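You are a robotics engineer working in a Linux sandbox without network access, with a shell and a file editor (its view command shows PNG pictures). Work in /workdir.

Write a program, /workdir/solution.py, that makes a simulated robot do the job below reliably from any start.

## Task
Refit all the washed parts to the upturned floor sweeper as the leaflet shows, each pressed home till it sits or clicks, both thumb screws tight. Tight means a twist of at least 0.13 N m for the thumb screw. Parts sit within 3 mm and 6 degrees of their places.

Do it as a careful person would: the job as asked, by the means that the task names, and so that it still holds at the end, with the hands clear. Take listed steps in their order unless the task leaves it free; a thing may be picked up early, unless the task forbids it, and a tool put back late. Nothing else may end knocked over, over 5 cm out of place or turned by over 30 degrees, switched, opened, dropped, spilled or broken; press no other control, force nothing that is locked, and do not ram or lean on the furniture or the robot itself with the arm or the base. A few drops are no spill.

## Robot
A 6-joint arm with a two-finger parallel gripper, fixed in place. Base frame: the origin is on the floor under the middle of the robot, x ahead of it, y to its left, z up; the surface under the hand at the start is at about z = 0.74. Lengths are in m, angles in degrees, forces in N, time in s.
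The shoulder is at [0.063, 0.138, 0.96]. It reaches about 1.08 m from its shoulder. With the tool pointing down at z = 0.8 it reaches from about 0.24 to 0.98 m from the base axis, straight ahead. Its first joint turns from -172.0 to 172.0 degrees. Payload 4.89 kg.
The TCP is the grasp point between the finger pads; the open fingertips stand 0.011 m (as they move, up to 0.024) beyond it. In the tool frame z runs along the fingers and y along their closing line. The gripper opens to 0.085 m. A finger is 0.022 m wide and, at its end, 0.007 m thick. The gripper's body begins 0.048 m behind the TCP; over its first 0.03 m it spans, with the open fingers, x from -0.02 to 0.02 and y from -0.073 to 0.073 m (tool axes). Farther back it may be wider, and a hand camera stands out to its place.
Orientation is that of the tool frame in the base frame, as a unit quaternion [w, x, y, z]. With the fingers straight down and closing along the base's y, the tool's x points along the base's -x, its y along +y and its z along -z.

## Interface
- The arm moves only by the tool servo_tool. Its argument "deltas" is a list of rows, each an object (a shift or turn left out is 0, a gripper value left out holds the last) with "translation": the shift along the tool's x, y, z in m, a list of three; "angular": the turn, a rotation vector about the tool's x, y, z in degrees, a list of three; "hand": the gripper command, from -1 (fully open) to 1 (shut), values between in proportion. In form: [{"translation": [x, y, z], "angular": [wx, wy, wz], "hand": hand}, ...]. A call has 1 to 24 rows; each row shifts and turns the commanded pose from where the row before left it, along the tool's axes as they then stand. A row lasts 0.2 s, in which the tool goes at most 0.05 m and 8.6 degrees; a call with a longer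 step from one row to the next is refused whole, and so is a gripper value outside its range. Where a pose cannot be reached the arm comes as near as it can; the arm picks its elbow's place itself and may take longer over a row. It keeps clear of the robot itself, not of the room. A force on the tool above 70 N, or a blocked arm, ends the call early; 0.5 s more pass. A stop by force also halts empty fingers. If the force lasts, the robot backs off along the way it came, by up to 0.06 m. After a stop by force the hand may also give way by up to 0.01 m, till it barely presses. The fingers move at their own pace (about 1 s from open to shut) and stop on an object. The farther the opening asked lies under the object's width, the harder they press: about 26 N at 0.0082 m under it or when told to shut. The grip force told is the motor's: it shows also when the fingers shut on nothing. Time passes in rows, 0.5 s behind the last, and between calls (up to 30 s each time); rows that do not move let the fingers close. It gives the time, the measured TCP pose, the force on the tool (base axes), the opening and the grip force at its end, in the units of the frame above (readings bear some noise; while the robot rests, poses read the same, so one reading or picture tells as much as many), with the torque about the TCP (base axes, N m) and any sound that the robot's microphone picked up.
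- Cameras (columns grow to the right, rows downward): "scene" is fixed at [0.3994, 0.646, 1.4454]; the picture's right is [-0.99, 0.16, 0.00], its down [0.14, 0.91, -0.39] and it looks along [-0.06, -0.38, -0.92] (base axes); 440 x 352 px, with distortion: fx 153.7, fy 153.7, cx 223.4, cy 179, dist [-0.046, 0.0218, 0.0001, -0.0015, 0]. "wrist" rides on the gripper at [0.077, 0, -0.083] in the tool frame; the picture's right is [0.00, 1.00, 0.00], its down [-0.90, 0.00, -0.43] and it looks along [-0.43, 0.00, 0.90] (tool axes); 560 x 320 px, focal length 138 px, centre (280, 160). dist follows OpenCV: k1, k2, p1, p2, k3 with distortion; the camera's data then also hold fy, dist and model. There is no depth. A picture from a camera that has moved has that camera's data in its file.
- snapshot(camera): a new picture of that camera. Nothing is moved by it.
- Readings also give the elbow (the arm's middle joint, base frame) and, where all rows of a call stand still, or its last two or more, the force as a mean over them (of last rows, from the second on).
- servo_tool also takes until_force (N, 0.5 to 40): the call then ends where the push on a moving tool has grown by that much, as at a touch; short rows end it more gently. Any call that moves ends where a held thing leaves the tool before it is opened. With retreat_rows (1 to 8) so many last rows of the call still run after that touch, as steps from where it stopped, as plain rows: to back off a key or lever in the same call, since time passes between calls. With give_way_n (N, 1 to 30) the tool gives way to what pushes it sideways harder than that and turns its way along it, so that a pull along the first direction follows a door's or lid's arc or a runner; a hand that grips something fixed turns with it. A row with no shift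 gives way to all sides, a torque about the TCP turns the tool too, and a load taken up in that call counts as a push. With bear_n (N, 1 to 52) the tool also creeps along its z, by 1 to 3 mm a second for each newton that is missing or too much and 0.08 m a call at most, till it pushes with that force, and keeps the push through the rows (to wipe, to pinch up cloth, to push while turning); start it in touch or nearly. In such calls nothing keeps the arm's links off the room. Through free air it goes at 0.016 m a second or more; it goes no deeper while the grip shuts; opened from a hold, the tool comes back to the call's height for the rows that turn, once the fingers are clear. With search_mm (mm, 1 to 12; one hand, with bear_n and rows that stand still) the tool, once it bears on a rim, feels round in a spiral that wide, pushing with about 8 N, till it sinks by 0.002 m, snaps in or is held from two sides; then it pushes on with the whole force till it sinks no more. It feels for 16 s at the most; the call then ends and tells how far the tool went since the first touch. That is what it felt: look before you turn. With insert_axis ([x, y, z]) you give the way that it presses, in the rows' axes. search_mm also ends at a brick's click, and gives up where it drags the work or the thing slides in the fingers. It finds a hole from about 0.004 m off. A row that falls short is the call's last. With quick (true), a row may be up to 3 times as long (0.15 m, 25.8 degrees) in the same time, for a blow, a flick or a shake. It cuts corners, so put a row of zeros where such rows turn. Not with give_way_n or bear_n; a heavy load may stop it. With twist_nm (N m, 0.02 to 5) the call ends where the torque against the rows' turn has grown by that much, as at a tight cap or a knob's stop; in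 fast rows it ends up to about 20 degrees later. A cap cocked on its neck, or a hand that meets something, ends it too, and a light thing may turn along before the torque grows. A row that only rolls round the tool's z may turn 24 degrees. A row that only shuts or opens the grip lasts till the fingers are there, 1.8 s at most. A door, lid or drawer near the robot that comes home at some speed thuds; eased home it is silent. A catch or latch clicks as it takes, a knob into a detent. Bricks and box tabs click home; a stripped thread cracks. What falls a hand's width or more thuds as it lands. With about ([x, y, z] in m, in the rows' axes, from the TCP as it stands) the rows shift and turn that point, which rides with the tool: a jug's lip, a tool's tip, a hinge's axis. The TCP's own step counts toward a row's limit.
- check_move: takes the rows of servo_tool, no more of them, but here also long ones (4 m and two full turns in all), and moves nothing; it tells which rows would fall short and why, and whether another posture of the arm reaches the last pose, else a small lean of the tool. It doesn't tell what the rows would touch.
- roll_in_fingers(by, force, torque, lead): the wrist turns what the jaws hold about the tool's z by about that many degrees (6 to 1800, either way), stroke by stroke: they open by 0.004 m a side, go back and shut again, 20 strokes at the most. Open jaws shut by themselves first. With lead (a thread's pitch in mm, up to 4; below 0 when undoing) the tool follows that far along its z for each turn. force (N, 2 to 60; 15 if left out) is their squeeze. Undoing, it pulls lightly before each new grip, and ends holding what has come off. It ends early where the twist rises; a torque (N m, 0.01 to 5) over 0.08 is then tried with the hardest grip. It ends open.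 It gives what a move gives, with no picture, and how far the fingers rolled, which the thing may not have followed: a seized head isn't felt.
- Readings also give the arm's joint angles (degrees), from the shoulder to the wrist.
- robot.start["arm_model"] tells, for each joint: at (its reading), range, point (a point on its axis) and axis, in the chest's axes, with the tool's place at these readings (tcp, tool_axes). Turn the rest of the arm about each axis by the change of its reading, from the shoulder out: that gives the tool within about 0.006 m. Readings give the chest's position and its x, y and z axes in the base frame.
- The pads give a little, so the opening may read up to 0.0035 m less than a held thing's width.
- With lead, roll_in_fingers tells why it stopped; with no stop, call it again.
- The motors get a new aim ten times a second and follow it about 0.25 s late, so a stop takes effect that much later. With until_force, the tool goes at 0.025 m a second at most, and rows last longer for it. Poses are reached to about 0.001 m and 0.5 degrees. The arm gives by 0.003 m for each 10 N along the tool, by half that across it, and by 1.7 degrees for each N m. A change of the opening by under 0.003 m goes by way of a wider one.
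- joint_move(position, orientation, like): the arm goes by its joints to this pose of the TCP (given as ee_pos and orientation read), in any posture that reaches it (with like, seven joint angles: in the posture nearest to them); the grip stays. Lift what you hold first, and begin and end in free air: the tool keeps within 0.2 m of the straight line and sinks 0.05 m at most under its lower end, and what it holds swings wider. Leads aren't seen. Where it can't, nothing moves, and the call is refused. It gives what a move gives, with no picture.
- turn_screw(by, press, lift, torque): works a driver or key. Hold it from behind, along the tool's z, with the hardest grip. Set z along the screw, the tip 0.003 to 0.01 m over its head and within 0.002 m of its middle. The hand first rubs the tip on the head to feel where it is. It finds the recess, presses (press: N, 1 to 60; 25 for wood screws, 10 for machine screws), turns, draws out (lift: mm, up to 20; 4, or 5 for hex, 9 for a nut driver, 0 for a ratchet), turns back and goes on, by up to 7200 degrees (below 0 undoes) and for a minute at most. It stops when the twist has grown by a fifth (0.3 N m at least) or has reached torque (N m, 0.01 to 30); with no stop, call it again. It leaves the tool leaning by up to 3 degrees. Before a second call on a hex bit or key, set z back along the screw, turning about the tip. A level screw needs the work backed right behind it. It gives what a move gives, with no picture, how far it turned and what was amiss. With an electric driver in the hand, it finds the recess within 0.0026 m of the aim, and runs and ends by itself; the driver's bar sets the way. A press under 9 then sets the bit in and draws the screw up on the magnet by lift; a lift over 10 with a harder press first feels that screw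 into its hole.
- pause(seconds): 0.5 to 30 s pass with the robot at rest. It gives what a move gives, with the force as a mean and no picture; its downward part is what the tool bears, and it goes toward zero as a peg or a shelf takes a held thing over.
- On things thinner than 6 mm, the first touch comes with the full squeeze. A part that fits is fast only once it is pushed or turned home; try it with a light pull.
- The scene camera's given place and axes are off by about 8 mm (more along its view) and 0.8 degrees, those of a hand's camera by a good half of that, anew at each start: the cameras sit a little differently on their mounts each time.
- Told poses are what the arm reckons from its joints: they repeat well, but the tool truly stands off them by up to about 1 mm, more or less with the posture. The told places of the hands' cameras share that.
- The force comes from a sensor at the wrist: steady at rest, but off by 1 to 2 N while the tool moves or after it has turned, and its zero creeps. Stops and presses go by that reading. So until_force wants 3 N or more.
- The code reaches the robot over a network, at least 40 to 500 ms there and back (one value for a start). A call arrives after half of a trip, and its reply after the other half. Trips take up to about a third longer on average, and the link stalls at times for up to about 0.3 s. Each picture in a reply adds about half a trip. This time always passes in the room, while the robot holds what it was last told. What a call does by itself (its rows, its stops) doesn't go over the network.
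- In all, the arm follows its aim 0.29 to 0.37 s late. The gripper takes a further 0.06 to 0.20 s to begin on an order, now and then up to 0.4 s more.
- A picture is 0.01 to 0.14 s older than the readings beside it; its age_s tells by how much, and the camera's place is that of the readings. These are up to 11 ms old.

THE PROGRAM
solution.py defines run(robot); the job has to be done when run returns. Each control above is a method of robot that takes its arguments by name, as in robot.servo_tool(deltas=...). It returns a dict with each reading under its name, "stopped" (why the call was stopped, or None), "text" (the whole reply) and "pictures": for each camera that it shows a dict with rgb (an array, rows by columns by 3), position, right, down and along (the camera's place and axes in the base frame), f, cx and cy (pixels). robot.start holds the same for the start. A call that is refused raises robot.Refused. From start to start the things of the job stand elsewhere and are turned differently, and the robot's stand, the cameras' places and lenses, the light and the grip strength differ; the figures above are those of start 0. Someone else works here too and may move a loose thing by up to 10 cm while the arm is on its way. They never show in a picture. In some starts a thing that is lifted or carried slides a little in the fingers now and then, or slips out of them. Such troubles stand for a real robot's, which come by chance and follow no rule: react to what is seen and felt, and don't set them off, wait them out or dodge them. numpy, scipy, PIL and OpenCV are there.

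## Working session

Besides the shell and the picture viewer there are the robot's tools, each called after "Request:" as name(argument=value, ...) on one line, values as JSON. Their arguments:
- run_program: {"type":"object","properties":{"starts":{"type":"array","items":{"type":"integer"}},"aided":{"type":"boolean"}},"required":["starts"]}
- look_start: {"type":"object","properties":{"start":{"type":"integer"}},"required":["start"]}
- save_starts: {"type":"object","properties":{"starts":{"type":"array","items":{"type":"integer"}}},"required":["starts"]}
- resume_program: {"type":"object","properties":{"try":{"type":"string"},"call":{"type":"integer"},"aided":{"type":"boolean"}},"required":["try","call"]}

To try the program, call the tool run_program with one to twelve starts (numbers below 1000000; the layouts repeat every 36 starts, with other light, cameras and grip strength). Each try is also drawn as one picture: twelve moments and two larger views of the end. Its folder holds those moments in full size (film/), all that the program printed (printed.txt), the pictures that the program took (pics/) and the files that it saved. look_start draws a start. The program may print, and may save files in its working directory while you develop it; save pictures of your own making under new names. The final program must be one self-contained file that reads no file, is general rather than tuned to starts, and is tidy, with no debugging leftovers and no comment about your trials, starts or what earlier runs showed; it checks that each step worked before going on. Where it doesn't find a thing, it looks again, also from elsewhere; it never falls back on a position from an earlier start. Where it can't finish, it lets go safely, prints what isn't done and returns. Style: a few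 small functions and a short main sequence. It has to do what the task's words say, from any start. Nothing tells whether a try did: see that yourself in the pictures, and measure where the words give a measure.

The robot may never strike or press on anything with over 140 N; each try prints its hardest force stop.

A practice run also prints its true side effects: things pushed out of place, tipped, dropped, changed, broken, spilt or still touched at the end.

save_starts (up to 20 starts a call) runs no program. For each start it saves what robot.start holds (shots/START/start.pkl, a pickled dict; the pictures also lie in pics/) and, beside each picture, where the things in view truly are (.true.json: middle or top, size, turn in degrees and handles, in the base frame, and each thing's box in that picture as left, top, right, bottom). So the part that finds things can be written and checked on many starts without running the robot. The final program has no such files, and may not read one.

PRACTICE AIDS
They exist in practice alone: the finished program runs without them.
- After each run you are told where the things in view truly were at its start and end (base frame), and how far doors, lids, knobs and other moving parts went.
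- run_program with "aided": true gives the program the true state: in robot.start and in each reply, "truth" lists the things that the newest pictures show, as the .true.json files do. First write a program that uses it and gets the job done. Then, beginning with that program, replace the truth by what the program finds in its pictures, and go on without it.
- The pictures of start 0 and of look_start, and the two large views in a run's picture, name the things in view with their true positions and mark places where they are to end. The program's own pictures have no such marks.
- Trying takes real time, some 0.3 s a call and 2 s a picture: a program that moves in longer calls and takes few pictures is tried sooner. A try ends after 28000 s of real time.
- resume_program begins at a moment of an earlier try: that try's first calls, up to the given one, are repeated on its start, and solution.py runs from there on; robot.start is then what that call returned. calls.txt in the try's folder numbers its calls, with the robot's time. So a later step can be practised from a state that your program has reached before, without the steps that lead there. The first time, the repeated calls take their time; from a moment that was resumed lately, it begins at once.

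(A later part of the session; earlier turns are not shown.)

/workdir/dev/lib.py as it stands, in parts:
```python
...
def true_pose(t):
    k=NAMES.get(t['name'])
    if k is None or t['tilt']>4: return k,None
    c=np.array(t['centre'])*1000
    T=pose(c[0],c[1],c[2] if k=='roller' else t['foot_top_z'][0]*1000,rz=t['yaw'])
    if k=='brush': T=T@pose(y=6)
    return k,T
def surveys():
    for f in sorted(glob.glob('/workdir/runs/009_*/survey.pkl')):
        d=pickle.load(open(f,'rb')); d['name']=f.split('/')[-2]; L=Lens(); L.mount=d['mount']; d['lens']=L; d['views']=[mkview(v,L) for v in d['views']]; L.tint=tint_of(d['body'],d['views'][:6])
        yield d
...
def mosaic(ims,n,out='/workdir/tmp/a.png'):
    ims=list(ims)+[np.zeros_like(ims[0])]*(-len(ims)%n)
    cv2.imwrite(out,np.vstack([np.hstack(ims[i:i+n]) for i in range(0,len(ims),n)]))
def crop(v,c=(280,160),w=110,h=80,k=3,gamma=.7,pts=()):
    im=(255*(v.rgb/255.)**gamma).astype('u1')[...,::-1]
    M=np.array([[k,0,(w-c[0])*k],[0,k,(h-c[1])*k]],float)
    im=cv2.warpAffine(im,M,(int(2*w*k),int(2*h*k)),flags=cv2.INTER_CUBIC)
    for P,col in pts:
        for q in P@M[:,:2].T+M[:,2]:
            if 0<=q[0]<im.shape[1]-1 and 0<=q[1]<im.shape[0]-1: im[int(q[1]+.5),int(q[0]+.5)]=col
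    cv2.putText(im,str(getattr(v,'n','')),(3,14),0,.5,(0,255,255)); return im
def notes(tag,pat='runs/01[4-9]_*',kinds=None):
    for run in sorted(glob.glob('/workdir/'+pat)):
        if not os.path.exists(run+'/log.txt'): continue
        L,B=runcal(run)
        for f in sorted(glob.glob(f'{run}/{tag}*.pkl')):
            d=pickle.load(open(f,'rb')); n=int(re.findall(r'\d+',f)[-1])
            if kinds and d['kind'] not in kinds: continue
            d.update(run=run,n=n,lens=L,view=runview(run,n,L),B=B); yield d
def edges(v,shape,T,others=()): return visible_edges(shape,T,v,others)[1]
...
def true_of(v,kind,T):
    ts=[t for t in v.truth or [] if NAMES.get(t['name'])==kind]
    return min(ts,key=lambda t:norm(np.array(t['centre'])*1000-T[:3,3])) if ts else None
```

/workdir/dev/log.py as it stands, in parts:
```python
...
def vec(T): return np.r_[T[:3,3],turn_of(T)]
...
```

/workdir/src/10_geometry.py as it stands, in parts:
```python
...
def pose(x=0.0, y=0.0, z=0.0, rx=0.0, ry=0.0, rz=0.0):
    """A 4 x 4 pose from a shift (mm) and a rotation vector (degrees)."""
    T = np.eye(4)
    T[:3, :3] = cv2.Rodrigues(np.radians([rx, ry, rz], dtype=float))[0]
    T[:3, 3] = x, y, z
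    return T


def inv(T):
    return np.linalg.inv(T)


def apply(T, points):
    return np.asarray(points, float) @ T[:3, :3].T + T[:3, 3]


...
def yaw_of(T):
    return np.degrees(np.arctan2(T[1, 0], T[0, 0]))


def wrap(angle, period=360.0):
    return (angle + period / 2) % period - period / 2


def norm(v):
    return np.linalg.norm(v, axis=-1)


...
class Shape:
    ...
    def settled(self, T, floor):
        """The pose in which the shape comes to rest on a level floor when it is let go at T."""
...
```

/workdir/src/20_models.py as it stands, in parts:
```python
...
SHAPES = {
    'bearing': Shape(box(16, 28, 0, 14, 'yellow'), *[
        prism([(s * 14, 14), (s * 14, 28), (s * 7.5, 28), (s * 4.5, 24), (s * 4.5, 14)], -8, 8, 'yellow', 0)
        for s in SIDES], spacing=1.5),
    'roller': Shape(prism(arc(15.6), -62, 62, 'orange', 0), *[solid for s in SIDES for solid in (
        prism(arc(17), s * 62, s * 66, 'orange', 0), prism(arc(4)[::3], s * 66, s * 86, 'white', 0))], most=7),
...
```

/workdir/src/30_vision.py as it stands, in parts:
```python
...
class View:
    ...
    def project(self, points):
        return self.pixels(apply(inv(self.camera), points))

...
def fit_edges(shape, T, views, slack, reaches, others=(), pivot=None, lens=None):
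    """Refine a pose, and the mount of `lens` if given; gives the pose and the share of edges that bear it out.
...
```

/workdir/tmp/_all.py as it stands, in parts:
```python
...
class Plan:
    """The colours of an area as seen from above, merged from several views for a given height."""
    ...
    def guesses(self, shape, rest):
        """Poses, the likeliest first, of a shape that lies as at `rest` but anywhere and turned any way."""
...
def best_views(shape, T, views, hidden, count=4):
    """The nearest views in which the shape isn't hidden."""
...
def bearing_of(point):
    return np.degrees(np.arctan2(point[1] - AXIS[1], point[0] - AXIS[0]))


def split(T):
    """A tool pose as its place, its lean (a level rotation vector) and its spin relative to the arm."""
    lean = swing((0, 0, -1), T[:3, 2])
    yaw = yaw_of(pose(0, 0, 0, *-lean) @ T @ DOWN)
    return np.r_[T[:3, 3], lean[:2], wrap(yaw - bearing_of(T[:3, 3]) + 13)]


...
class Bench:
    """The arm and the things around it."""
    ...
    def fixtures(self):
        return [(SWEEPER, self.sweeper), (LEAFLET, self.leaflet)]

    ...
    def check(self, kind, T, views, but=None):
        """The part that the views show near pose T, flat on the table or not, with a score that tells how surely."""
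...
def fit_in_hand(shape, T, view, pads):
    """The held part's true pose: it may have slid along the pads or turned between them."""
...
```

```bash
cd /workdir && cat src/70_steps*; cat dev/lib.py dev/sub.py lg show; ls dev runs
```

```text
# ---------------------------------------------------------------- handling a part

def inspect(bench, part, grip):
    """Hover over the part and make sure of its pose."""
    hover = shifted(part.T @ grip.approach, z=HOVER)
    aside = shifted(hover, *-70 * unit((part.centre - AXIS)[:2]), 45)
    views = []
    for T in [aside, hover] if bench.allows(aside) else [hover]:
        bench.travel(T)
        views.append(bench.arm.look())
    note(bench, 'close', kind=part.kind, T=part.T)  # log
    seen = bench.check(part.kind, part.T, views, part)
    log('close', seen.score, vec(inv(part.T) @ seen.T), truth(bench, part.kind, seen.T))
    if seen.doubt > 0.1:
        raise Trouble('it is no longer where it was')
    part.T = seen.T


def take(bench, part, grip):
    arm, tool = bench.arm, part.T @ grip.approach
    arm.go(shifted(tool, z=HOVER - 10), grip.gape)
    arm.feel(tool, 6, 5)
    if arm.T[2, 3] > tool[2, 3] + BITE + 1:
        grip.cost += 30
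        raise Trouble('something is in the way of the fingers')
    arm.grip(0)
    x, _, z = apply(inv(arm.T @ grip.pads), (tool @ grip.pads)[:3, 3])
    log('in hand', x, z)
    if not -3 < arm.opening - grip.width < 1.2 + abs(grip.skew) / 2:
        grip.cost += 30
        arm.grip(grip.gape)
        raise Trouble('the fingers missed it')
    bench.held, bench.in_hand = part, pose(x, 0, z) @ inv(grip.tool)
    arm.go(shifted(arm.aim, z=HOVER), step=20)


def carry(bench, grip, T):
    """Bring the held part to pose T."""
    bench.travel(T @ inv(bench.in_hand))
    if bench.arm.opening < grip.width / 2:
        raise Trouble('it slipped out of the fingers')


def let_go(bench, by):
    part, bench.held = bench.held, None
    part.T = bench.arm.T @ bench.in_hand
    bench.arm.grip(bench.arm.opening + by)


def set_down(bench, move):
    arm, part = bench.arm, bench.held
    carry(bench, move.grip, shifted(move.goal, z=25))
    arm.feel(shifted(arm.aim, z=-30), 4)
    let_go(bench, move.grip.gape - arm.opening)
    part.T = part.shape.settled(part.T, TABLE_Z)
    arm.go(shifted(arm.aim, z=HOVER))


def fit_in_hand(shape, T, view, pads):
    """The held part's true pose: it may have slid along the pads or turned between them."""
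    fits = []
    for start, slack, odds in [(pose(), (1, 0.3, 0.05, 0.05, 0.05, 0.3), 1.0),
                               *[(pose(x), (3, 0.3, 0.05, 0.05, 0.05, 0.3), 0.9) for x in (-6, -3, 3, 6)],
                               *[(pose(z=2, ry=tilt), (3, 0.3, 3, 0.05, 4, 0.3), 0.72) for tilt in (-16, -8, 0, 8, 16)]]:
        P, share = fit_edges(shape, pads @ start @ inv(pads) @ T, [view], slack, (4, 3, 2, 1.5), pivot=pads)
        fits.append((odds * (share + 0.1), P))
    log('hand', np.array([f[0] for f in fits]))
    return max(fits, key=lambda fit: fit[0])[1]


def aim(bench, step, move):
    """Hold the part over its place, and see both how it sits in the fingers and where the sweeper stands."""
    arm, shape = bench.arm, bench.held.shape
    for _ in range(3):
        carry(bench, move.grip, shifted(bench.sweeper @ move.goal, z=step.entry + 15))
        view = arm.look()
        note(bench, 'aim', kind=step.kind, T=arm.T @ bench.in_hand, pads=arm.T @ move.grip.pads, sweeper=bench.sweeper)  # log
        T = fit_in_hand(shape, arm.T @ bench.in_hand, view, arm.T @ move.grip.pads)
        log('slid', vec(inv(arm.T @ bench.in_hand) @ T), truth(bench, step.kind, T))
        bench.in_hand = inv(arm.T) @ T
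        bench.track(view, [(shape, T)])
        off = inv(bench.sweeper @ move.goal) @ T
        if norm(off[:2, 3]) < 8 and norm(turn_of(off)) < 5:
            return


def insert(bench, step, move):
    """Lower the held part into its place, feeling round where it meets a rim, and let go of it there."""
    arm, part = bench.arm, bench.held
    for search in (2.5, 4, 6):
        aim(bench, step, move)
        tool = bench.sweeper @ move.goal @ inv(bench.in_hand)
        heights = np.arange(1.5, step.inside - 1, 0.5)
        end = next((h for h in heights if not move.grip.cramp(bench, part, shifted(tool, z=h), move.grip.width + 6)), heights[-1])
        arm.go(shifted(tool, z=step.entry + 4))
        if arm.feel(shifted(tool, z=end), 5, 2) and arm.T[2, 3] > tool[2, 3] + end + 1:
            arm.feel(shifted(tool, z=end), 8, 2)
        log('end', end, 'off', vec(inv(bench.sweeper @ move.goal) @ arm.T @ bench.in_hand))
        if arm.T[2, 3] > tool[2, 3] + step.inside:
            arm.follow([arm.aim] * 2, bear_n=9, search_mm=search, insert_axis=(-arm.T[2, :3]).tolist())
            log('off', vec(inv(bench.sweeper @ move.goal) @ arm.T @ bench.in_hand))
        if arm.T[2, 3] < tool[2, 3] + step.inside:
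            let_go(bench, 4)
            part.T = bench.sweeper @ move.goal
            arm.go(shifted(arm.aim, z=45))
            return
        arm.go(shifted(arm.aim, z=15))
    raise Trouble('it would not go in')


def over_top(bench, step, along, opening):
    """The upright tool pose at which the fingertips are level with the top of the fitted part."""
    T = bench.sweeper @ pose(*step.place) @ pose(along, 0, step.top + tip_depth(opening))
    poses = [T @ pose(rz=turn) @ DOWN for turn in range(0, 360, 180 if step.kind == 'bearing' else 90)]
    return min(poses, key=lambda P: abs(split(P)[5] - split(bench.arm.aim)[5]) + FAR * (not bench.allows(P)))


def press_home(bench, step):
    """Press on the part till it sits at its height and, if it's one that clicks, has clicked."""
    arm, opening = bench.arm, 14 if step.kind == 'bearing' else 0
    arm.grip(opening)
    for force in (20, 35):
        proud = []
        for along in step.presses:
            T = over_top(bench, step, along, opening)
            above = shifted(T, z=step.inside + 8)
            arm.go(above)
            arm.feel(shifted(T, z=-14), force, 5)
            proud.append(arm.T[2, 3] - T[2, 3])
            arm.go(above)
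        log('proud', np.array(proud), arm.heard)
        seated = -3 < min(proud) and max(proud) < 2
        if seated and (step.kind not in CLICKING or 'snap' in arm.heard or force > 20):
            return
    raise Trouble(f'it stands {max(proud):.0f} mm proud')


def tighten(bench, step):
    """Turn a thumb screw that stands in its hole till it is tight."""
    arm = bench.arm
    arm.grip(35)
    head = over_top(bench, step, 0, 24)[:3, 3]
    arm.go(join(*head + (0, 0, 12), 0, 0, split(arm.T)[5]))
    for _ in range(6):
        arm.feel(join(*head - (0, 0, 6), 0, 0, split(arm.T)[5]), 6)
        stopped = arm.read(arm.robot.roll_in_fingers(by=1800, force=20, torque=0.18, lead=0.8))['stopped']
        if stopped:
            break
    arm.go(shifted(arm.aim, z=25))
    if 'torque asked for' not in str(stopped):
        raise Trouble(f'it did not come tight: {stopped}')


def recover(bench, part, grip):
    """After a mishap: put down what is held, draw back and look where things are now."""
    arm = bench.arm
    if bench.held and arm.opening > grip.width / 2:
        arm.go(shifted(arm.aim, z=20))
        part.T = arm.T @ bench.in_hand
        set_down(bench, choose(bench, part, [(0, grip)]))
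        return
    if bench.held:
        part.T, bench.held = part.shape.settled(arm.T @ bench.in_hand, TABLE_Z), None
    arm.go(shifted(arm.aim, z=HOVER))
    bench.search(part.centre)


def refit(bench, step):
    """Do one step of the leaflet, trying again after any mishap."""
    for _ in range(10):
        part, move = bench.loose(step.kind), None
        log('=====', step.kind, vec(part.T))
        try:
            move = choose(bench, part, holds(part), step)
            inspect(bench, part, move.grip)
            take(bench, part, move.grip)
            if not move.final:
                set_down(bench, move)
                continue
            bench.arm.heard = ''
            insert(bench, step, move)
            (tighten if step.kind == 'screw' else press_home)(bench, step)
            part.fitted = True
            return
        except Trouble as trouble:
            print(f'{step.kind}: {trouble}')
            log('TROUBLE', trouble)
            recover(bench, part, move and move.grip)
    raise Trouble(f'the {step.kind} could not be fitted')


def stand_clear(bench):
    arm = bench.arm
    if bench.held:
        arm.feel(shifted(arm.aim, z=TABLE_Z - arm.T[2, 3]), 4)
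        let_go(bench, 10)
    arm.go(shifted(arm.aim, z=60))
    arm.grip(85)


def run(robot):
    robot = Spy(robot)  # log
    bench, to_do = Bench(robot), list(STEPS)
    try:
        bench.find_sweeper()
        bench.survey()
        log('missing', bench.missing())
        while to_do:
            keep(bench)  # log
            refit(bench, to_do[0])
            to_do.pop(0)
        print('All parts are fitted and both screws are tight.')
    except (Trouble, robot.Refused) as trouble:
        print(f'Stopped: {trouble}. Not fitted:', ', '.join(step.kind for step in to_do))
    stand_clear(bench)
import glob,pickle,sys,json,time,os
src='\n\n'.join(open(f).read() for f in sorted(glob.glob('/workdir/src/*.py')))
open('/workdir/tmp/_all.py','w').write(src)
exec(compile(src,'/workdir/tmp/_all.py','exec'))
np.set_printoptions(precision=2,suppress=True,linewidth=170)
NAMES={'roller bearing':'bearing','brush roller':'roller','battery pack':'battery','battery cover':'cover','pleated filter':'filter','wheel unit':'wheel','corner brush':'brush','thumb screw':'screw','roller guard':'guard','wiper strip':'wiper','front caster':'caster','dust cup':'cup','dust cup lid':'lid'}
def vec(T): return np.r_[T[:3,3],turn_of(T)]
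def mkview(d,mount):
    t=d['told']
    v=View(dict(rgb=d['rgb'],right=t[:3,0],down=t[:3,1],along=t[:3,2],position=t[:3,3]/1000,f=d['f'],cx=280,cy=160),mount,d['tool'],d.get('opening',85.))
    v.tag=d.get('tag'); v.truth=d.get('truth'); return v
def true_pose(t):
    k=NAMES.get(t['name'])
    if k is None or t['tilt']>4: return k,None
    c=np.array(t['centre'])*1000
    T=pose(c[0],c[1],c[2] if k=='roller' else t['foot_top_z'][0]*1000,rz=t['yaw'])
    if k=='brush': T=T@pose(y=6)
    return k,T
def surveys():
    for f in sorted(glob.glob('/workdir/runs/009_*/survey.pkl')):
        d=pickle.load(open(f,'rb')); d['name']=f.split('/')[-2]; L=Lens(); L.mount=d['mount']; d['lens']=L; d['views']=[mkview(v,L) for v in d['views']]; L.tint=tint_of(d['body'],d['views'][:6])
        yield d
def log(*a):
    if os.environ.get('V'): print(*[round(float(x),2) if isinstance(x,(float,np.floating)) else x for x in a])
import re
def runview(run,n,lens):
    d=pickle.load(open(f'{run}/v{n:03d}.pkl','rb')); r=d['last']; w,x,y,z=r['orientation']
    T=pose(*1000*np.array(r['ee_pos']),*Rotation.from_quat([x,y,z,w]).as_rotvec(degrees=True))
    v=View(d['pic'],lens,T,r['grip_width']*1000); v.truth=d['truth']; v.n=n; return v
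def runcal(run):
    l=[l for l in open(run+'/log.txt') if l.startswith('sweeper')][-1]
    a=[np.array(x.split(),float) for x in re.findall(r'\[([^]]*)\]',l)]
    L=Lens(); L.mount=pose(*a[1]); B=pose(*a[0]); L.tint=a[2] if len(a)>2 else tint_of(B,[runview(run,n,L) for n in (2,6,8,10,12)]); return L,B
def mosaic(ims,n,out='/workdir/tmp/a.png'):
    ims=list(ims)+[np.zeros_like(ims[0])]*(-len(ims)%n)
    cv2.imwrite(out,np.vstack([np.hstack(ims[i:i+n]) for i in range(0,len(ims),n)]))
def crop(v,c=(280,160),w=110,h=80,k=3,gamma=.7,pts=()):
    im=(255*(v.rgb/255.)**gamma).astype('u1')[...,::-1]
    M=np.array([[k,0,(w-c[0])*k],[0,k,(h-c[1])*k]],float)
    im=cv2.warpAffine(im,M,(int(2*w*k),int(2*h*k)),flags=cv2.INTER_CUBIC)
    for P,col in pts:
        for q in P@M[:,:2].T+M[:,2]:
            if 0<=q[0]<im.shape[1]-1 and 0<=q[1]<im.shape[0]-1: im[int(q[1]+.5),int(q[0]+.5)]=col
    cv2.putText(im,str(getattr(v,'n','')),(3,14),0,.5,(0,255,255)); return im
def notes(tag,pat='runs/01[4-9]_*',kinds=None):
    for run in sorted(glob.glob('/workdir/'+pat)):
        if not os.path.exists(run+'/log.txt'): continue
        L,B=runcal(run)
        for f in sorted(glob.glob(f'{run}/{tag}*.pkl')):
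            d=pickle.load(open(f,'rb')); n=int(re.findall(r'\d+',f)[-1])
            if kinds and d['kind'] not in kinds: continue
            d.update(run=run,n=n,lens=L,view=runview(run,n,L),B=B); yield d
def edges(v,shape,T,others=()): return visible_edges(shape,T,v,others)[1]
def bench_at(run,n,L=None):
    f=[f for f in sorted(glob.glob(run+'/state*.pkl')) if int(re.findall(r'\d+',f)[-1])<=n][-1]; d=pickle.load(open(f,'rb'))
    b=Bench.__new__(Bench); b.held=None; b.parts=[]
    for k,T,s,fit in d['parts']: p=Part(k,T,s); p.fitted=fit; b.parts.append(p)
    for k in('sweeper','leaflet','table','outline'): setattr(b,k,d[k])
    return b
def true_of(v,kind,T):
    ts=[t for t in v.truth or [] if NAMES.get(t['name'])==kind]
    return min(ts,key=lambda t:norm(np.array(t['centre'])*1000-T[:3,3])) if ts else None
def sub(f,a,b):
    f='/workdir/src/'+f if '/' not in f else f
    s=open(f).read(); assert s.count(a)==1,(f,a,s.count(a)); open(f,'w').write(s.replace(a,b))
def between(f,a,b,new):
    f='/workdir/src/'+f if '/' not in f else f
    s=open(f).read(); i=s.index(a); j=s.index(b,i) if b else len(s); open(f,'w').write(s[:i]+new+s[j:])
#!/bin/bash
# compact log
sed -E "s/\{'stopped in row [0-9]+': \"[^\"]*\"(, )?/{/; s/stopped in row ([0-9]+): the force on the tool changed by as much as was asked; the commanded pose now lies on the row's line, as far along as the tool got/STOP\1/; s/'mean force': \[[^]]*\]//; s/\{\}//; s/  +/ /g; s/\[ /[/g; s/ \]/]/g; s/'//g" $1/log.txt
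#!/bin/bash
# show run n n n ...  (full frames)
cd /workdir; ./py - "$@" <<'P'
from dev.lib import *
L=Lens(); mosaic([crop(runview(sys.argv[1],int(n),L),w=280,h=160,k=1 if len(sys.argv)>4 else 1.5) for n in sys.argv[2:]],3 if len(sys.argv)>4 else len(sys.argv)-2)
P
dev:
base0.py
bodycal.py
lib.py
log.py
mfit.py
sfm.py
sub.py
survey.py
t1.py
t_hand.py
t_plan.py
t_survey.py
vw.py
x1.py

runs:
002_start1
004_start1
005_start1
006_start0
007_start8
008_start8
009_start11
009_start13
009_start15
009_start16
009_start18
009_start20
009_start23
009_start3
009_start30
009_start4
009_start44
009_start9
010_start0
011_start0
011_start2
012_start15
013_start18
013_start8
014_start18
014_start20
```

```bash
cd /workdir && cat dev/t_survey.py dev/t_hand.py dev/t_plan.py; ls runs/014_start18 | head -20; ./lg runs/014_start18 | sed -n 95,175p | cut -c1-220
```

```text
from dev.lib import *
def log(*a): pass
for n,d in enumerate(surveys()):
    if n%2!=int(sys.argv[1]): continue
    V=d['views']; body=d['body']; t=time.time()
    b=Bench.__new__(Bench); b.parts=[]; b.outline=None; b.sweeper=body; b.leaflet=d['leaf']; b.table=pose(*body[:3,3],rz=bearing_of(body[:3,3])-90)
    plan=Plan(V,b.table@pose(y=90),660,400,b.fixtures())
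    b.spot(plan, [kind for kind in b.missing() if kind not in ('screw', 'tray')], ATTITUDES[:1])
    b.spot(plan,['tray'],ATTITUDES[:1]); b.spot(plan, b.missing(), ATTITUDES)
    print(d['name'],round(time.time()-t),b.missing(),[(p.kind,round(p.score,2),p.T[2,2].round(1),(inv(b.table)@p.T)[:2,3].round()) for p in b.parts if p.T[2,2]<.9 or p.kind=='tray' or p.score<.75])
from dev.lib import *
for d in notes('aim',sys.argv[1]):
    v=d['view']; k=d['kind']; sh=SHAPES[k]; T=d['T']; pads=d['pads']; t0=time.time()
    R=fit_in_hand(sh,T,v,pads); s0=fit_edges(sh,R,[v],(.1,)*6,(1.5,))[1]
    out=[]
    for pert in (pose(3.5),pose(-5),pose(z=-3),pose(ry=6),pose(2,0,-2,ry=-10)):
        P=fit_in_hand(sh,pads@pert@inv(pads)@T,v,pads); out.append(vec(inv(R)@P)[[0,2,4]].round().astype(int))
    b=bench_at(d['run'],d['n']); B0=b.sweeper=d['B'] if 'B0' not in dir() else B0
    S,s1=fit_edges(assembly(sum(p.fitted for p in b.parts)),d['sweeper'],[v],(5, 5, 0.05, 0.01, 0.01, 2),(3,2,1.5),[(sh,R)])
    print(f'{k:8}{s0:.2f}',vec(inv(T)@R)[[0,2,4]].round(1),*out,f'| {s1:.2f}',vec(inv(B0)@S)[[0,1,5]].round(1))
from dev.lib import *
def layout(s):
    ts={}
    for f in glob.glob(f'/workdir/shots/{s}/pics/*.true.json'):
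        d=json.load(open(f)); d=d if isinstance(d,list) else d.get('things',d)
        for t in d: ts[(t['name'],tuple(t['centre']))]=t
    return list(ts.values())
def fake(s):
    ts=layout(s); b=Bench.__new__(Bench); b.parts=[]; b.held=None
    st=pickle.load(open(f'/workdir/shots/{s}/start.pkl','rb'))
    for t in ts:
        c=np.array(t['centre'])*1000
        if 'body' in t['name']: b.sweeper=pose(c[0],c[1],802,rz=t['yaw'])
        k,T=true_pose(t)
        if k and T is None:
            if k=='roller': T=pose(*c,rz=t['yaw'])
            else: T=SHAPES[k].settled(pose(*c,rz=t['yaw'])@pose(rx=t['tilt'])@pose(z=-16),740)
        if k: b.parts.append(Part(k,T))
    out=pose(*b.sweeper[:2,3],740,rz=bearing_of(b.sweeper[:3,3])-90)
    v=View(st['pictures']['scene'],Lens())
    sc,b.leaflet=match_pattern(leaflet_pattern(),[v],apply(out,(0,250,0)),220,yaw_of(out)+np.arange(-45,46,9),14)
    b.table=out; b.outline=apply(out,[(-560,-220,0),(560,-220,0),(560,450,0),(-560,450,0)])[:,:2].astype('f4'); b.sc=sc
    return b
def rt(b,p,m):
    try: b.route(shifted(p.T@m.grip.approach,z=HOVER),join(*b.sweeper[:2,3],900,0,0,0)); return ''
    except Trouble: return ' NOROUTE'
if __name__=='__main__':
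  for s in map(int,sys.argv[1:]):
    b=fake(s); out=[]; t0=time.time()
    for step in STEPS:
        ps=[p for p in b.parts if p.kind==step.kind and not p.fitted]
        if not ps: p=Part(step.kind,pose()); b.parts.append(p)
        else:
            p=min(ps,key=lambda p:norm(p.centre-AXIS))
            for _ in range(4):
                try: m=choose(b,p,holds(p),step)
                except Trouble: out.append(f'{p.kind}:NONE r{norm((p.centre-AXIS)[:2]):.0f} L{LEAFLET.distance(b.leaflet,[p.centre])[0]:.0f}'); break
                if b.cost>35: out.append(f'{p.kind}:{b.cost:.0f}{"" if m.final else "R"} l{lean_of(p.T@m.grip.tool):.0f} g{m.grip.cost} cr{taking_cost(b,p,m.grip):.0f}{rt(b,p,m)}')
                if m.final: break
                p.T=m.goal
        p.T=b.sweeper@pose(*step.place); p.fitted=True
    print(s,f'{time.time()-t0:.0f}s {b.sc:.2f}',vec(inv(b.table)@b.leaflet)[[0,1,5]].round(),', '.join(out),flush=True)
aim044.pkl
aim070.pkl
aim088.pkl
calls.txt
close038.pkl
close054.pkl
close064.pkl
close082.pkl
close110.pkl
close123.pkl
close136.pkl
close149.pkl
close162.pkl
close175.pkl
close188.pkl
close201.pkl
close214.pkl
film
film.png
log.txt
===== bearing [194.36 813.25 740. -0. 0. 179.93]
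grip bearing 0.1 True [3.5 -0. 43.2 0. -0. 180.] [79.5 16. -30. 0. 0. 180.]
 #63 servo 20 p [190.5 813.3 838.7] F [6.1 -3.2 -0.6] w 85.1 g 0.0 
 #64 snap t=116
close 1.34 [-0.74 1.12 0. 0. 0. 0.65] TRUE [0.1 1.1 14.] yaw -0.6 tilt 0 foot -62
 #65 servo 2 p [191.8 811.4 828.2] F [5.7 -3.2 -0.5] w 38.1 g 0.1 
 #66 servo 11 {until_force: 6} p [191.9 811.8 782.9] F [0. -0.1 0.] w 38.1 g 0.1 
 #67 servo 2 p [192. 811.8 783.2] F [0. 0.5 0.6] w 28.0 g 21.7 
in hand 0.29 0.0
 #68 servo 4 p [191.8 811.9 837.8] F [-0.4 -0.2 -0.4] w 28.0 g 22.1 
 #69 servo 20 p [467. 520.8 861.] F [-3.2 1.9 0.] w 28.0 g 21.8 
 #70 snap t=122
firm 0.4 [-0.31 -0. -0. 0. -0. 0.] slid 0.38 [-0.05 -0.01 -1.2 0. -0.25 0.]
TRUE [1.2 0.4 14.2] yaw -0.5 tilt 0 foot 16
track 0.86 [-0.29 0.5 -0.01 -0. 0. 0.21]
 #71 servo 2 p [466.2 521.4 849.6] F [-3.1 1.7 -0.1] w 28.0 g 22.2 
 #72 servo 18 {until_force: 5} p [466.4 521.9 817.4] F [0.2 -0.4 0.2] w 28.0 g 21.7 
end 1.5 off [-0.23 -0.56 2. -0.2 -0.17 0.11]
 #73 servo 2 p [466.4 522. 817.5] F [-0.1 -0.3 0.2] w 32.0 g 0.0 
 #74 servo 3 p [465.8 521.1 862.1] F [0.1 0.2 -0.5] w 32.0 g 0.1 
 #75 servo 2 p [465.8 521.1 862.2] F [0.1 0.5 -0.5] w 14.1 g 0.1 
 #76 servo 2 p [467. 520.8 840.9] F [0.1 0.1 0.3] w 14.1 g 0.2 
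 #77 servo 8 {until_force: 20} p [467.5 521.7 824.8] F [-0.3 0.5 1.3] w 14.1 g 0.1 STOP8 
 #78 servo 2 p [466.1 522. 839.9] F [-0.1 -0.1 -0.8] w 14.1 g 0.1 
proud [-0.02] 
===== roller [149.19 618.79 761.09 2.04 -0.95 130.25]
grip roller 77.01 True [-0. 0. 19.16 0. -0. 0.] [0. 16. -12. 0. 0. 0.]
 #79 servo 17 p [139.5 549.8 879.5] F [-4.2 2.4 -0.2] w 85.1 g 0.0 
 #80 snap t=134
 #81 servo 6 p [149.8 618.4 835.5] F [-4.7 2.4 -0.1] w 85.1 g 0.0 
 #82 snap t=135
close 1.33 [-1.18 -0.96 0.91 0. 4.07 -0.56] TRUE [0.7 1.6 0.1] yaw 0.3 tilt 0 foot -57
 #83 servo 2 p [150.4 619.4 826.2] F [-5. 2.6 -0.3] w 44.8 g 0.0 
 #84 servo 11 {until_force: 6} p [150.4 619.6 782.6] F [0.5 0.4 2.7] w 44.8 g 0.2 
 #85 servo 2 p [149.7 619.5 783.4] F [0.1 -0.9 5.9] w 33.9 g 22.0 
in hand 0.62 2.31
 #86 servo 4 p [150.2 619.6 836.] F [-0.2 -0.2 -0.6] w 33.9 g 21.4 
 #87 servo 19 p [413.4 468. 855.6] F [5.3 -2.3 -0.1] w 33.9 g 21.8 
 #88 snap t=143
firm 0.09 [-0.01 -0.11 -0. 0. -0. -0.08] slid 0.19 [-2.01 -0.21 -2.07 0. -1.69 -0.16]
TRUE [1. -0.3 0.9] yaw 0.2 tilt 3 foot 12
track 0.73 [0.41 -0.16 0. 0. 0. -0.01]
 #89 servo 2 p [413.4 468.1 844.1] F [4.7 -2.6 0.1] w 33.9 g 22.2 
 #90 servo 14 {until_force: 5} p [413.4 468.3 819.5] F [-0.6 0. -0.7] w 33.9 g 21.8 
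end 7.5 off [-0.08 -0.12 7.84 -0.1 0.04 0.09]
 #91 servo 2 p [413.4 468.3 819.6] F [-0.4 0.1 -0.5] w 38.1 g 0.1 
 #92 servo 3 p [413.1 468.2 864.9] F [0.1 0.2 -1.] w 38.1 g 0.0 
 #93 servo 2 p [413.1 468.3 864.8] F [0.2 0.2 -0.8] w 0.0 g 17.9 
 #94 servo 2 p [413.4 468.5 847.8] F [-0.1 0.5 -0.1] w 0.0 g 17.2 
 #95 servo 8 {until_force: 20} p [413.2 468.2 837.9] F [0.5 -0.3 1.4] w 0.0 g 17.8 STOP6 
 #96 servo 2 p [412.5 467.2 847.6] F [0.1 -0.6 -1.] w 0.0 g 17.4 
proud [7.02] 
 #97 servo 2 p [412.9 468.3 847.3] F [-0.2 -1. -0.9] w 0.0 g 17.4 
 #98 servo 8 {until_force: 35} p [413. 468.3 837.8] F [-0.1 0.1 4.3] w 0.0 g 12.0 STOP7 
 #99 servo 2 p [413.3 467.5 847.1] F [0.2 0.4 -0.1] w 0.0 g 17.6 
proud [6.92] 
TROUBLE it stands 7 mm proud
 #100 servo 3 p [413. 467.5 901.6] F [0.2 -0.1 0.2] w 0.0 g 17.7 
 #101 servo 16 p [435.6 464. 928.9] F [-5.1 2.5 0.7] w 85.1 g 0.1 
 #102 snap t=155
 #103 servo 15 p [407.5 460. 929.5] F [0. 0.6 0.7] w 85.1 g 0.0 
 #104 snap t=157
 #105 servo 15 p [403.1 487.8 929.4] F [5.7 -3.1 0.7] w 85.1 g 0.1 
 #106 snap t=158
recheck roller 1.2 [1.41 -1.95 7.54 -0.02 -4.83 -0.71]
===== roller [415.41 467.51 797.73 1.86 -4.59 44.17]
grip roller 60.12 True [6. 0. 19.16 0. -0. 0.] [0. 16. -12. 0. 0. 0.]
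 #107 servo 14 p [376.2 414.7 916.9] F [0.6 0.4 0.9] w 85.1 g 0.1 
 #108 snap t=162
 #109 servo 5 p [418.8 470.4 872.] F [0.1 -0.3 0.7] w 85.1 g 0.1 
 #110 snap t=163
close 1.25 [-0.1 -1.52 -16.18 0.06 -1.74 0.59] TRUE [-0.2 1.5 14.5] yaw -0.8 tilt 7 foot -31
 #111 servo 2 p [420. 469.8 846.2] F [0.2 -0.2 1.1] w 44.0 g 0.2 
 #112 servo 10 {until_force: 6} p [420.4 470.1 825.5] F [0.2 0.6 1.1] w 44.0 g 0.0 STOP7 
TROUBLE something is in the way of the fingers
 #113 servo 3 p [420.4 469.8 880.4] F [0.1 -0.2 -0.8] w 44.0 g 0.0 
 #114 servo 17 p [439. 463.1 929.5] F [-4.7 3.2 -0.8] w 84.8 g 0.1 
 #115 snap t=167
 #116 servo 15 p [411.3 459.2 929.8] F [-0.3 0.7 -0.5] w 84.8 g 0.0 
 #117 snap t=169
 #118 servo 15 p [407.3 486.6 930.3] F [5.4 -3.3 -0.3] w 84.8 g 0.1 
```

View /workdir/start0/pics/000_scene.png

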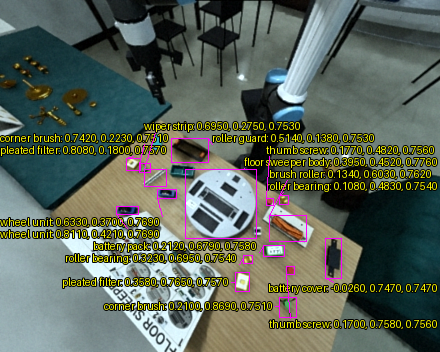

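```bash
cd /workdir && (./py dev/t_survey.py 0 > tmp/s0.txt 2>&1 &  ./py dev/t_survey.py 1 > tmp/s1.txt 2>&1; wait; cat tmp/s0.txt tmp/s1.txt | sed 's/np.float64//g; s/array//g')
```

```text
009_start11 19 [] [('tray', (1.06), (1.0), ([-299.,  -98.]))]
009_start15 24 ['wheel'] [('tray', (1.04), (1.0), ([-312.,  -93.]))]
009_start18 25 ['wheel'] [('brush', (0.72), (1.0), ([369., 170.])), ('brush', (0.67), (1.0), ([-262.,  366.])), ('tray', (1.14), (1.0), ([-315.,  -44.])), ('screw', (1.18), (-1.0), ([-508.,  -71.]))]
009_start23 18 [] [('brush', (0.72), (1.0), ([422., 151.])), ('brush', (0.6), (1.0), ([-393.,  270.])), ('tray', (1.2), (1.0), ([-304.,  -61.]))]
009_start30 20 [] [('brush', (0.75), (1.0), ([-324.,  117.])), ('brush', (0.69), (1.0), ([309., 319.])), ('tray', (1.17), (1.0), ([-286.,  -99.])), ('screw', (1.15), (0.0), ([-297.,  -23.]))]
009_start44 28 ['caster'] [('tray', (1.21), (1.0), ([-360.,  -85.])), ('screw', (1.25), (0.0), ([-285.,  -36.]))]
009_start13 25 [] [('tray', (1.15), (1.0), ([-288.,    2.]))]
009_start16 19 [] [('tray', (1.25), (1.0), ([-277.,  -91.]))]
009_start20 33 ['wheel'] [('tray', (1.29), (1.0), ([-315.,  -18.])), ('bearing', (1.45), (-1.0), ([-281.,  397.])), ('caster', (1.0), (-0.0), ([-279.,  264.]))]
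009_start3 25 ['battery'] [('tray', (1.05), (1.0), ([-321.,  -47.]))]
009_start4 19 [] [('cover', (0.74), (1.0), ([-373.,  201.])), ('filter', (0.71), (1.0), ([-390.,   63.])), ('brush', (0.63), (1.0), ([494.,  40.])), ('brush', (0.57), (1.0), ([-279.,   18.])), ('tray', (1.07), (1.0), ([-269., -122.]))]
009_start9 22 ['caster'] [('tray', (1.14), (1.0), ([-302.,  -76.]))]
```

```bash
cd /workdir && cat > tmp/q.py <<'P'
from dev.lib import *
from dev.t_plan import layout
want={'009_start15':'wheel','009_start18':'wheel','009_start44':'caster','009_start20':'wheel bearing caster','009_start3':'battery','009_start9':'caster'}
ims=[]
for d in surveys():
    if d['name'] not in want: continue
    V=d['views']; body=d['body']
    b=Bench.__new__(Bench); b.parts=[]; b.outline=None; b.sweeper=body; b.leaflet=d['leaf']; b.table=pose(*body[:3,3],rz=bearing_of(body[:3,3])-90)
    plan=Plan(V,b.table@pose(y=90),660,400,b.fixtures())
    ts={}
    for v in V:
        for t in v.truth or []: ts[(t['name'],tuple(np.round(t['centre'],2)))]=t
    for t in ts.values():
        k,T=true_pose(t)
        if k in want[d['name']].split():
            if T is None: print(d['name'],k,'tilt',t['tilt']); continue
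            p=b.check(k,T,V); g=plan.guesses(SHAPES[k],SHAPES[k].settled(pose(),740))
            bv=best_views(SHAPES[k],T,V,b.fixtures())
            print(d['name'],k,(inv(b.table)@T)[:2,3].round(),round(p.score,2),vec(inv(T)@p.T).round(1),len(bv),[round(norm((G-T)[:2,3])) for G in g[:8]])
            if bv: ims.append(crop(bv[0],bv[0].project(T[:3,3]),40,30,3))
mosaic(ims,5)
P
./py tmp/q.py
```

```text
009_start15 wheel [190. 231.] 1.27 [-0.9  0.5  0.   0.   0.  -0.4] 4 [6, 343, 295, 448, 358, 385, 278, 502]
009_start15 wheel [172. 392.] 1.29 [-1.9  0.9 -0.  -0.   0.   0.7] 3 [167, 505, 457, 525, 509, 477, 295, 566]
009_start18 wheel [292. 243.] 1.06 [-0.2 -2.8  0.  -0.   0.  -0.5] 4 [153, 347, 343, 388, 236, 370, 958, 411]
009_start18 wheel [204. 119.] 1.16 [ 0.   0.8  0.  -0.  -0.  -0.5] 4 [1, 388, 205, 253, 344, 230, 841, 410]
009_start20 bearing [-282.  395.] 1.61 [-1.5  0.1  0.  -0.   0.  -0.3] 3 [178, 655, 336, 337, 25, 11]
009_start20 bearing [-326.  222.] 1.53 [-0.2  0.3  0.  -0.  -0.   1.9] 4 [2, 604, 161, 171, 154, 190]
009_start20 wheel [486.  44.] 1.36 [-1.3 -1.2 -0.   0.  -0.   0.4] 4 [3, 285, 363, 375, 394, 110, 354, 130]
009_start20 wheel [ 395. -216.] 1.23 [-2.1  0.4  0.4 -0.4  4.4  0. ] 2 [273, 95, 236, 196, 233, 321, 155, 251]
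009_start3 battery [-265.  322.] 1.4 [-0.2 -4.9  0.9 -4.9  0.4 -0.1] 2 [202, 199, 310, 834, 735, 635, 602, 217]
```

View /workdir/tmp/a.png

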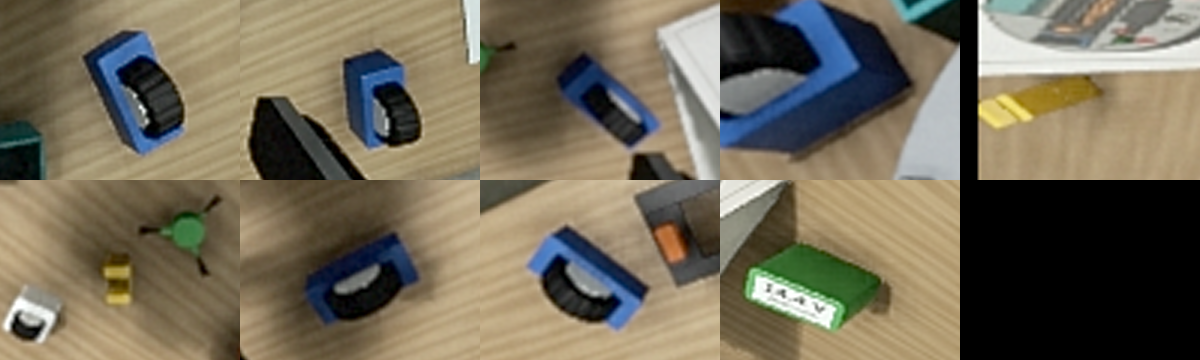

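```bash
cd /workdir && cat > tmp/q.py <<'P'
from dev.lib import *
def fits(shape,T,view,pads):
    out=[]
    for start, slack, odds in [(pose(), (1, 0.3, 0.05, 0.05, 0.05, 0.3), 1.0),
                               *[(pose(x), (3, 0.3, 0.05, 0.05, 0.05, 0.3), 0.9) for x in (-6, -3, 3, 6)],
                               *[(pose(z=2, ry=tilt), (3, 0.3, 3, 0.05, 4, 0.3), 0.72) for tilt in (-16, -8, 0, 8, 16)]]:
        P, share = fit_edges(shape, pads @ start @ inv(pads) @ T, [view], slack, (4, 3, 2, 1.5), pivot=pads)
        out.append(share+.1)
    return f'{out[0]:.2f}/{max(out[1:5])/out[0]:.1f}/{max(out[5:])/out[0]:.1f}'
for d in notes('aim','runs/01[34]_*'):
    v=d['view']; k=d['kind']; sh=SHAPES[k]; T=d['T']; pads=d['pads']
    print(d['run'][-7:],f'{k:8}',*[fits(sh,pads@pert@inv(pads)@T,v,pads) for pert in (pose(),pose(3),pose(-3),pose(z=-4),pose(ry=8))])
P
./py tmp/q.py
```

```text
start18 bearing  0.56/1.0/1.1 0.31/1.8/2.0 0.45/1.3/1.3 0.54/1.0/1.1 0.35/1.4/1.8
start18 bearing  0.49/1.0/1.1 0.33/1.4/1.7 0.47/1.0/1.0 0.47/1.0/1.1 0.31/1.5/1.7
start18 roller   0.15/1.7/2.5 0.10/2.8/4.0 0.25/1.1/1.5 0.17/1.7/2.4 0.17/1.7/2.2
start20 bearing  0.54/1.0/1.0 0.35/1.6/1.7 0.47/1.1/1.1 0.50/1.0/1.0 0.31/1.5/1.6
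start20 bearing  0.55/1.0/1.2 0.36/1.6/1.8 0.47/1.2/1.4 0.43/1.0/1.5 0.33/1.7/1.9
start20 roller   0.70/1.1/1.0 0.31/2.4/2.2 0.30/2.3/2.4 0.54/1.0/1.3 0.39/1.0/1.9
start20 guard    0.38/0.7/1.0 0.24/1.6/1.2 0.25/1.6/1.0 0.22/1.0/1.8 0.24/1.1/1.6
start20 wiper    0.74/1.0/1.0 0.59/1.3/1.0 0.65/1.2/1.1 0.66/1.0/1.2 0.54/1.0/1.3
start20 cup      0.43/1.5/1.5 0.31/2.0/1.3 0.63/1.0/0.9 0.32/1.3/1.9 0.25/1.4/2.6
start20 battery  0.85/1.0/1.0 0.77/1.1/1.1 0.74/1.1/1.1 0.49/0.9/1.7 0.51/1.3/1.6
start20 filter   0.71/1.0/1.2 0.69/1.0/1.3 0.70/1.0/1.0 0.54/0.9/1.6 0.47/1.0/1.7
start20 filter   0.78/1.0/1.1 0.77/1.0/1.1 0.76/1.0/1.1 0.63/1.0/1.4 0.50/1.0/1.8
start20 lid      0.52/0.9/1.0 0.48/1.0/1.1 0.25/2.0/2.1 0.32/1.5/1.7 0.36/1.3/1.5
start20 cover    0.50/1.1/1.3 0.33/1.5/1.9 0.26/2.0/2.3 0.29/1.1/2.3 0.36/0.9/1.7
start20 screw    0.49/1.1/1.3 0.19/2.7/3.2 0.10/5.2/6.5 0.10/4.5/4.5 0.37/0.9/1.7
start20 screw    0.25/1.1/1.6 0.10/3.4/1.4 0.13/2.6/2.6 0.13/2.2/2.4 0.26/0.6/1.5
start20 caster   0.75/1.0/1.0 0.75/1.0/1.0 0.61/1.2/1.1 0.46/1.1/1.6 0.61/1.0/1.3
start20 wheel    0.59/1.1/1.4 0.53/1.1/1.5 0.54/1.1/1.5 0.36/1.3/2.0 0.48/1.0/1.7
start20 wheel    0.71/1.0/1.2 0.60/1.2/1.4 0.49/1.5/1.7 0.47/1.0/1.6 0.52/1.0/1.6
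start20 brush    0.46/1.0/1.0 0.24/1.9/2.0 0.15/3.0/2.7 0.19/2.0/2.4 0.35/1.1/1.4
start20 brush    0.48/1.0/1.0 0.26/1.7/1.9 0.32/1.6/1.3 0.38/1.2/1.2 0.39/1.0/1.2
```

```bash
cd /workdir && cat > tmp/q.py <<'P'
from dev.lib import *
ims=[]
for d in notes('aim','runs/014_start20',('cup','screw')):
    v=d['view']; k=d['kind']; sh=SHAPES[k]; T=d['T']; pads=d['pads']
    t=true_of(v,k,T); print(k,apply(inv(T),np.array(t['centre'])*1000),t['tilt'],wrap(t['yaw']-yaw_of(T),180))
    R=fit_in_hand(sh,T,v,pads)
    c=v.project(apply(T,sh.middle)); z=3 if k=='cup' else 8
    ims.append(crop(v,c,200/z,200/z,z,.6,[(edges(v,sh,T),(0,255,255))]))
    if k=='cup': ims.append(crop(v,c,200/z,200/z,z,.6,[(edges(v,sh,R),(255,0,255))]))
mosaic(ims,4)
P
./py tmp/q.py
```

```text
Traceback (most recent call last):
  File "/workdir/tmp/q.py", line 5, in <module>
    t=true_of(v,k,T); print(k,apply(inv(T),np.array(t['centre'])*1000),t['tilt'],wrap(t['yaw']-yaw_of(T),180))
                                                    ~^^^^^^^^^^
TypeError: 'NoneType' object is not subscriptable
```

View /workdir/tmp/a.png

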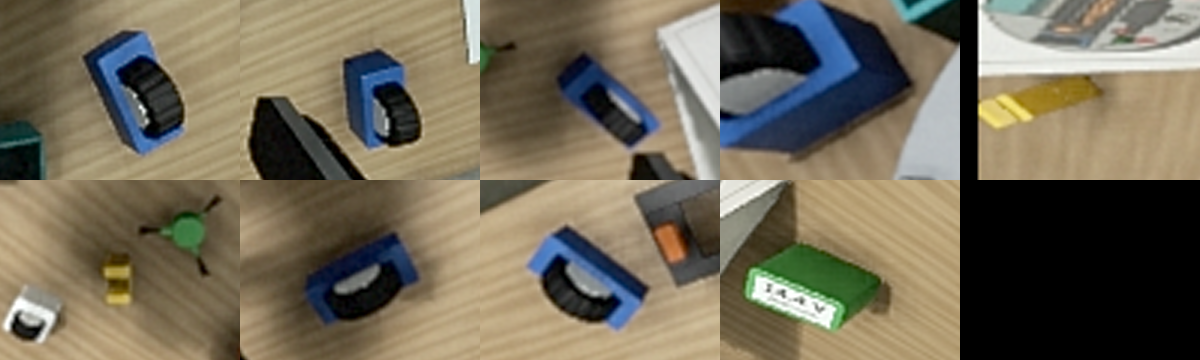

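```bash
cd /workdir && sed -i 's/; print(k,apply/\n    if t: print(k,apply/' tmp/q.py && ./py tmp/q.py
```

```text
screw [-0.99 -0.14 15.85] 1 60.4648592732288
screw [ 0.65  0.53 18.02] 1 43.90296811900862
```

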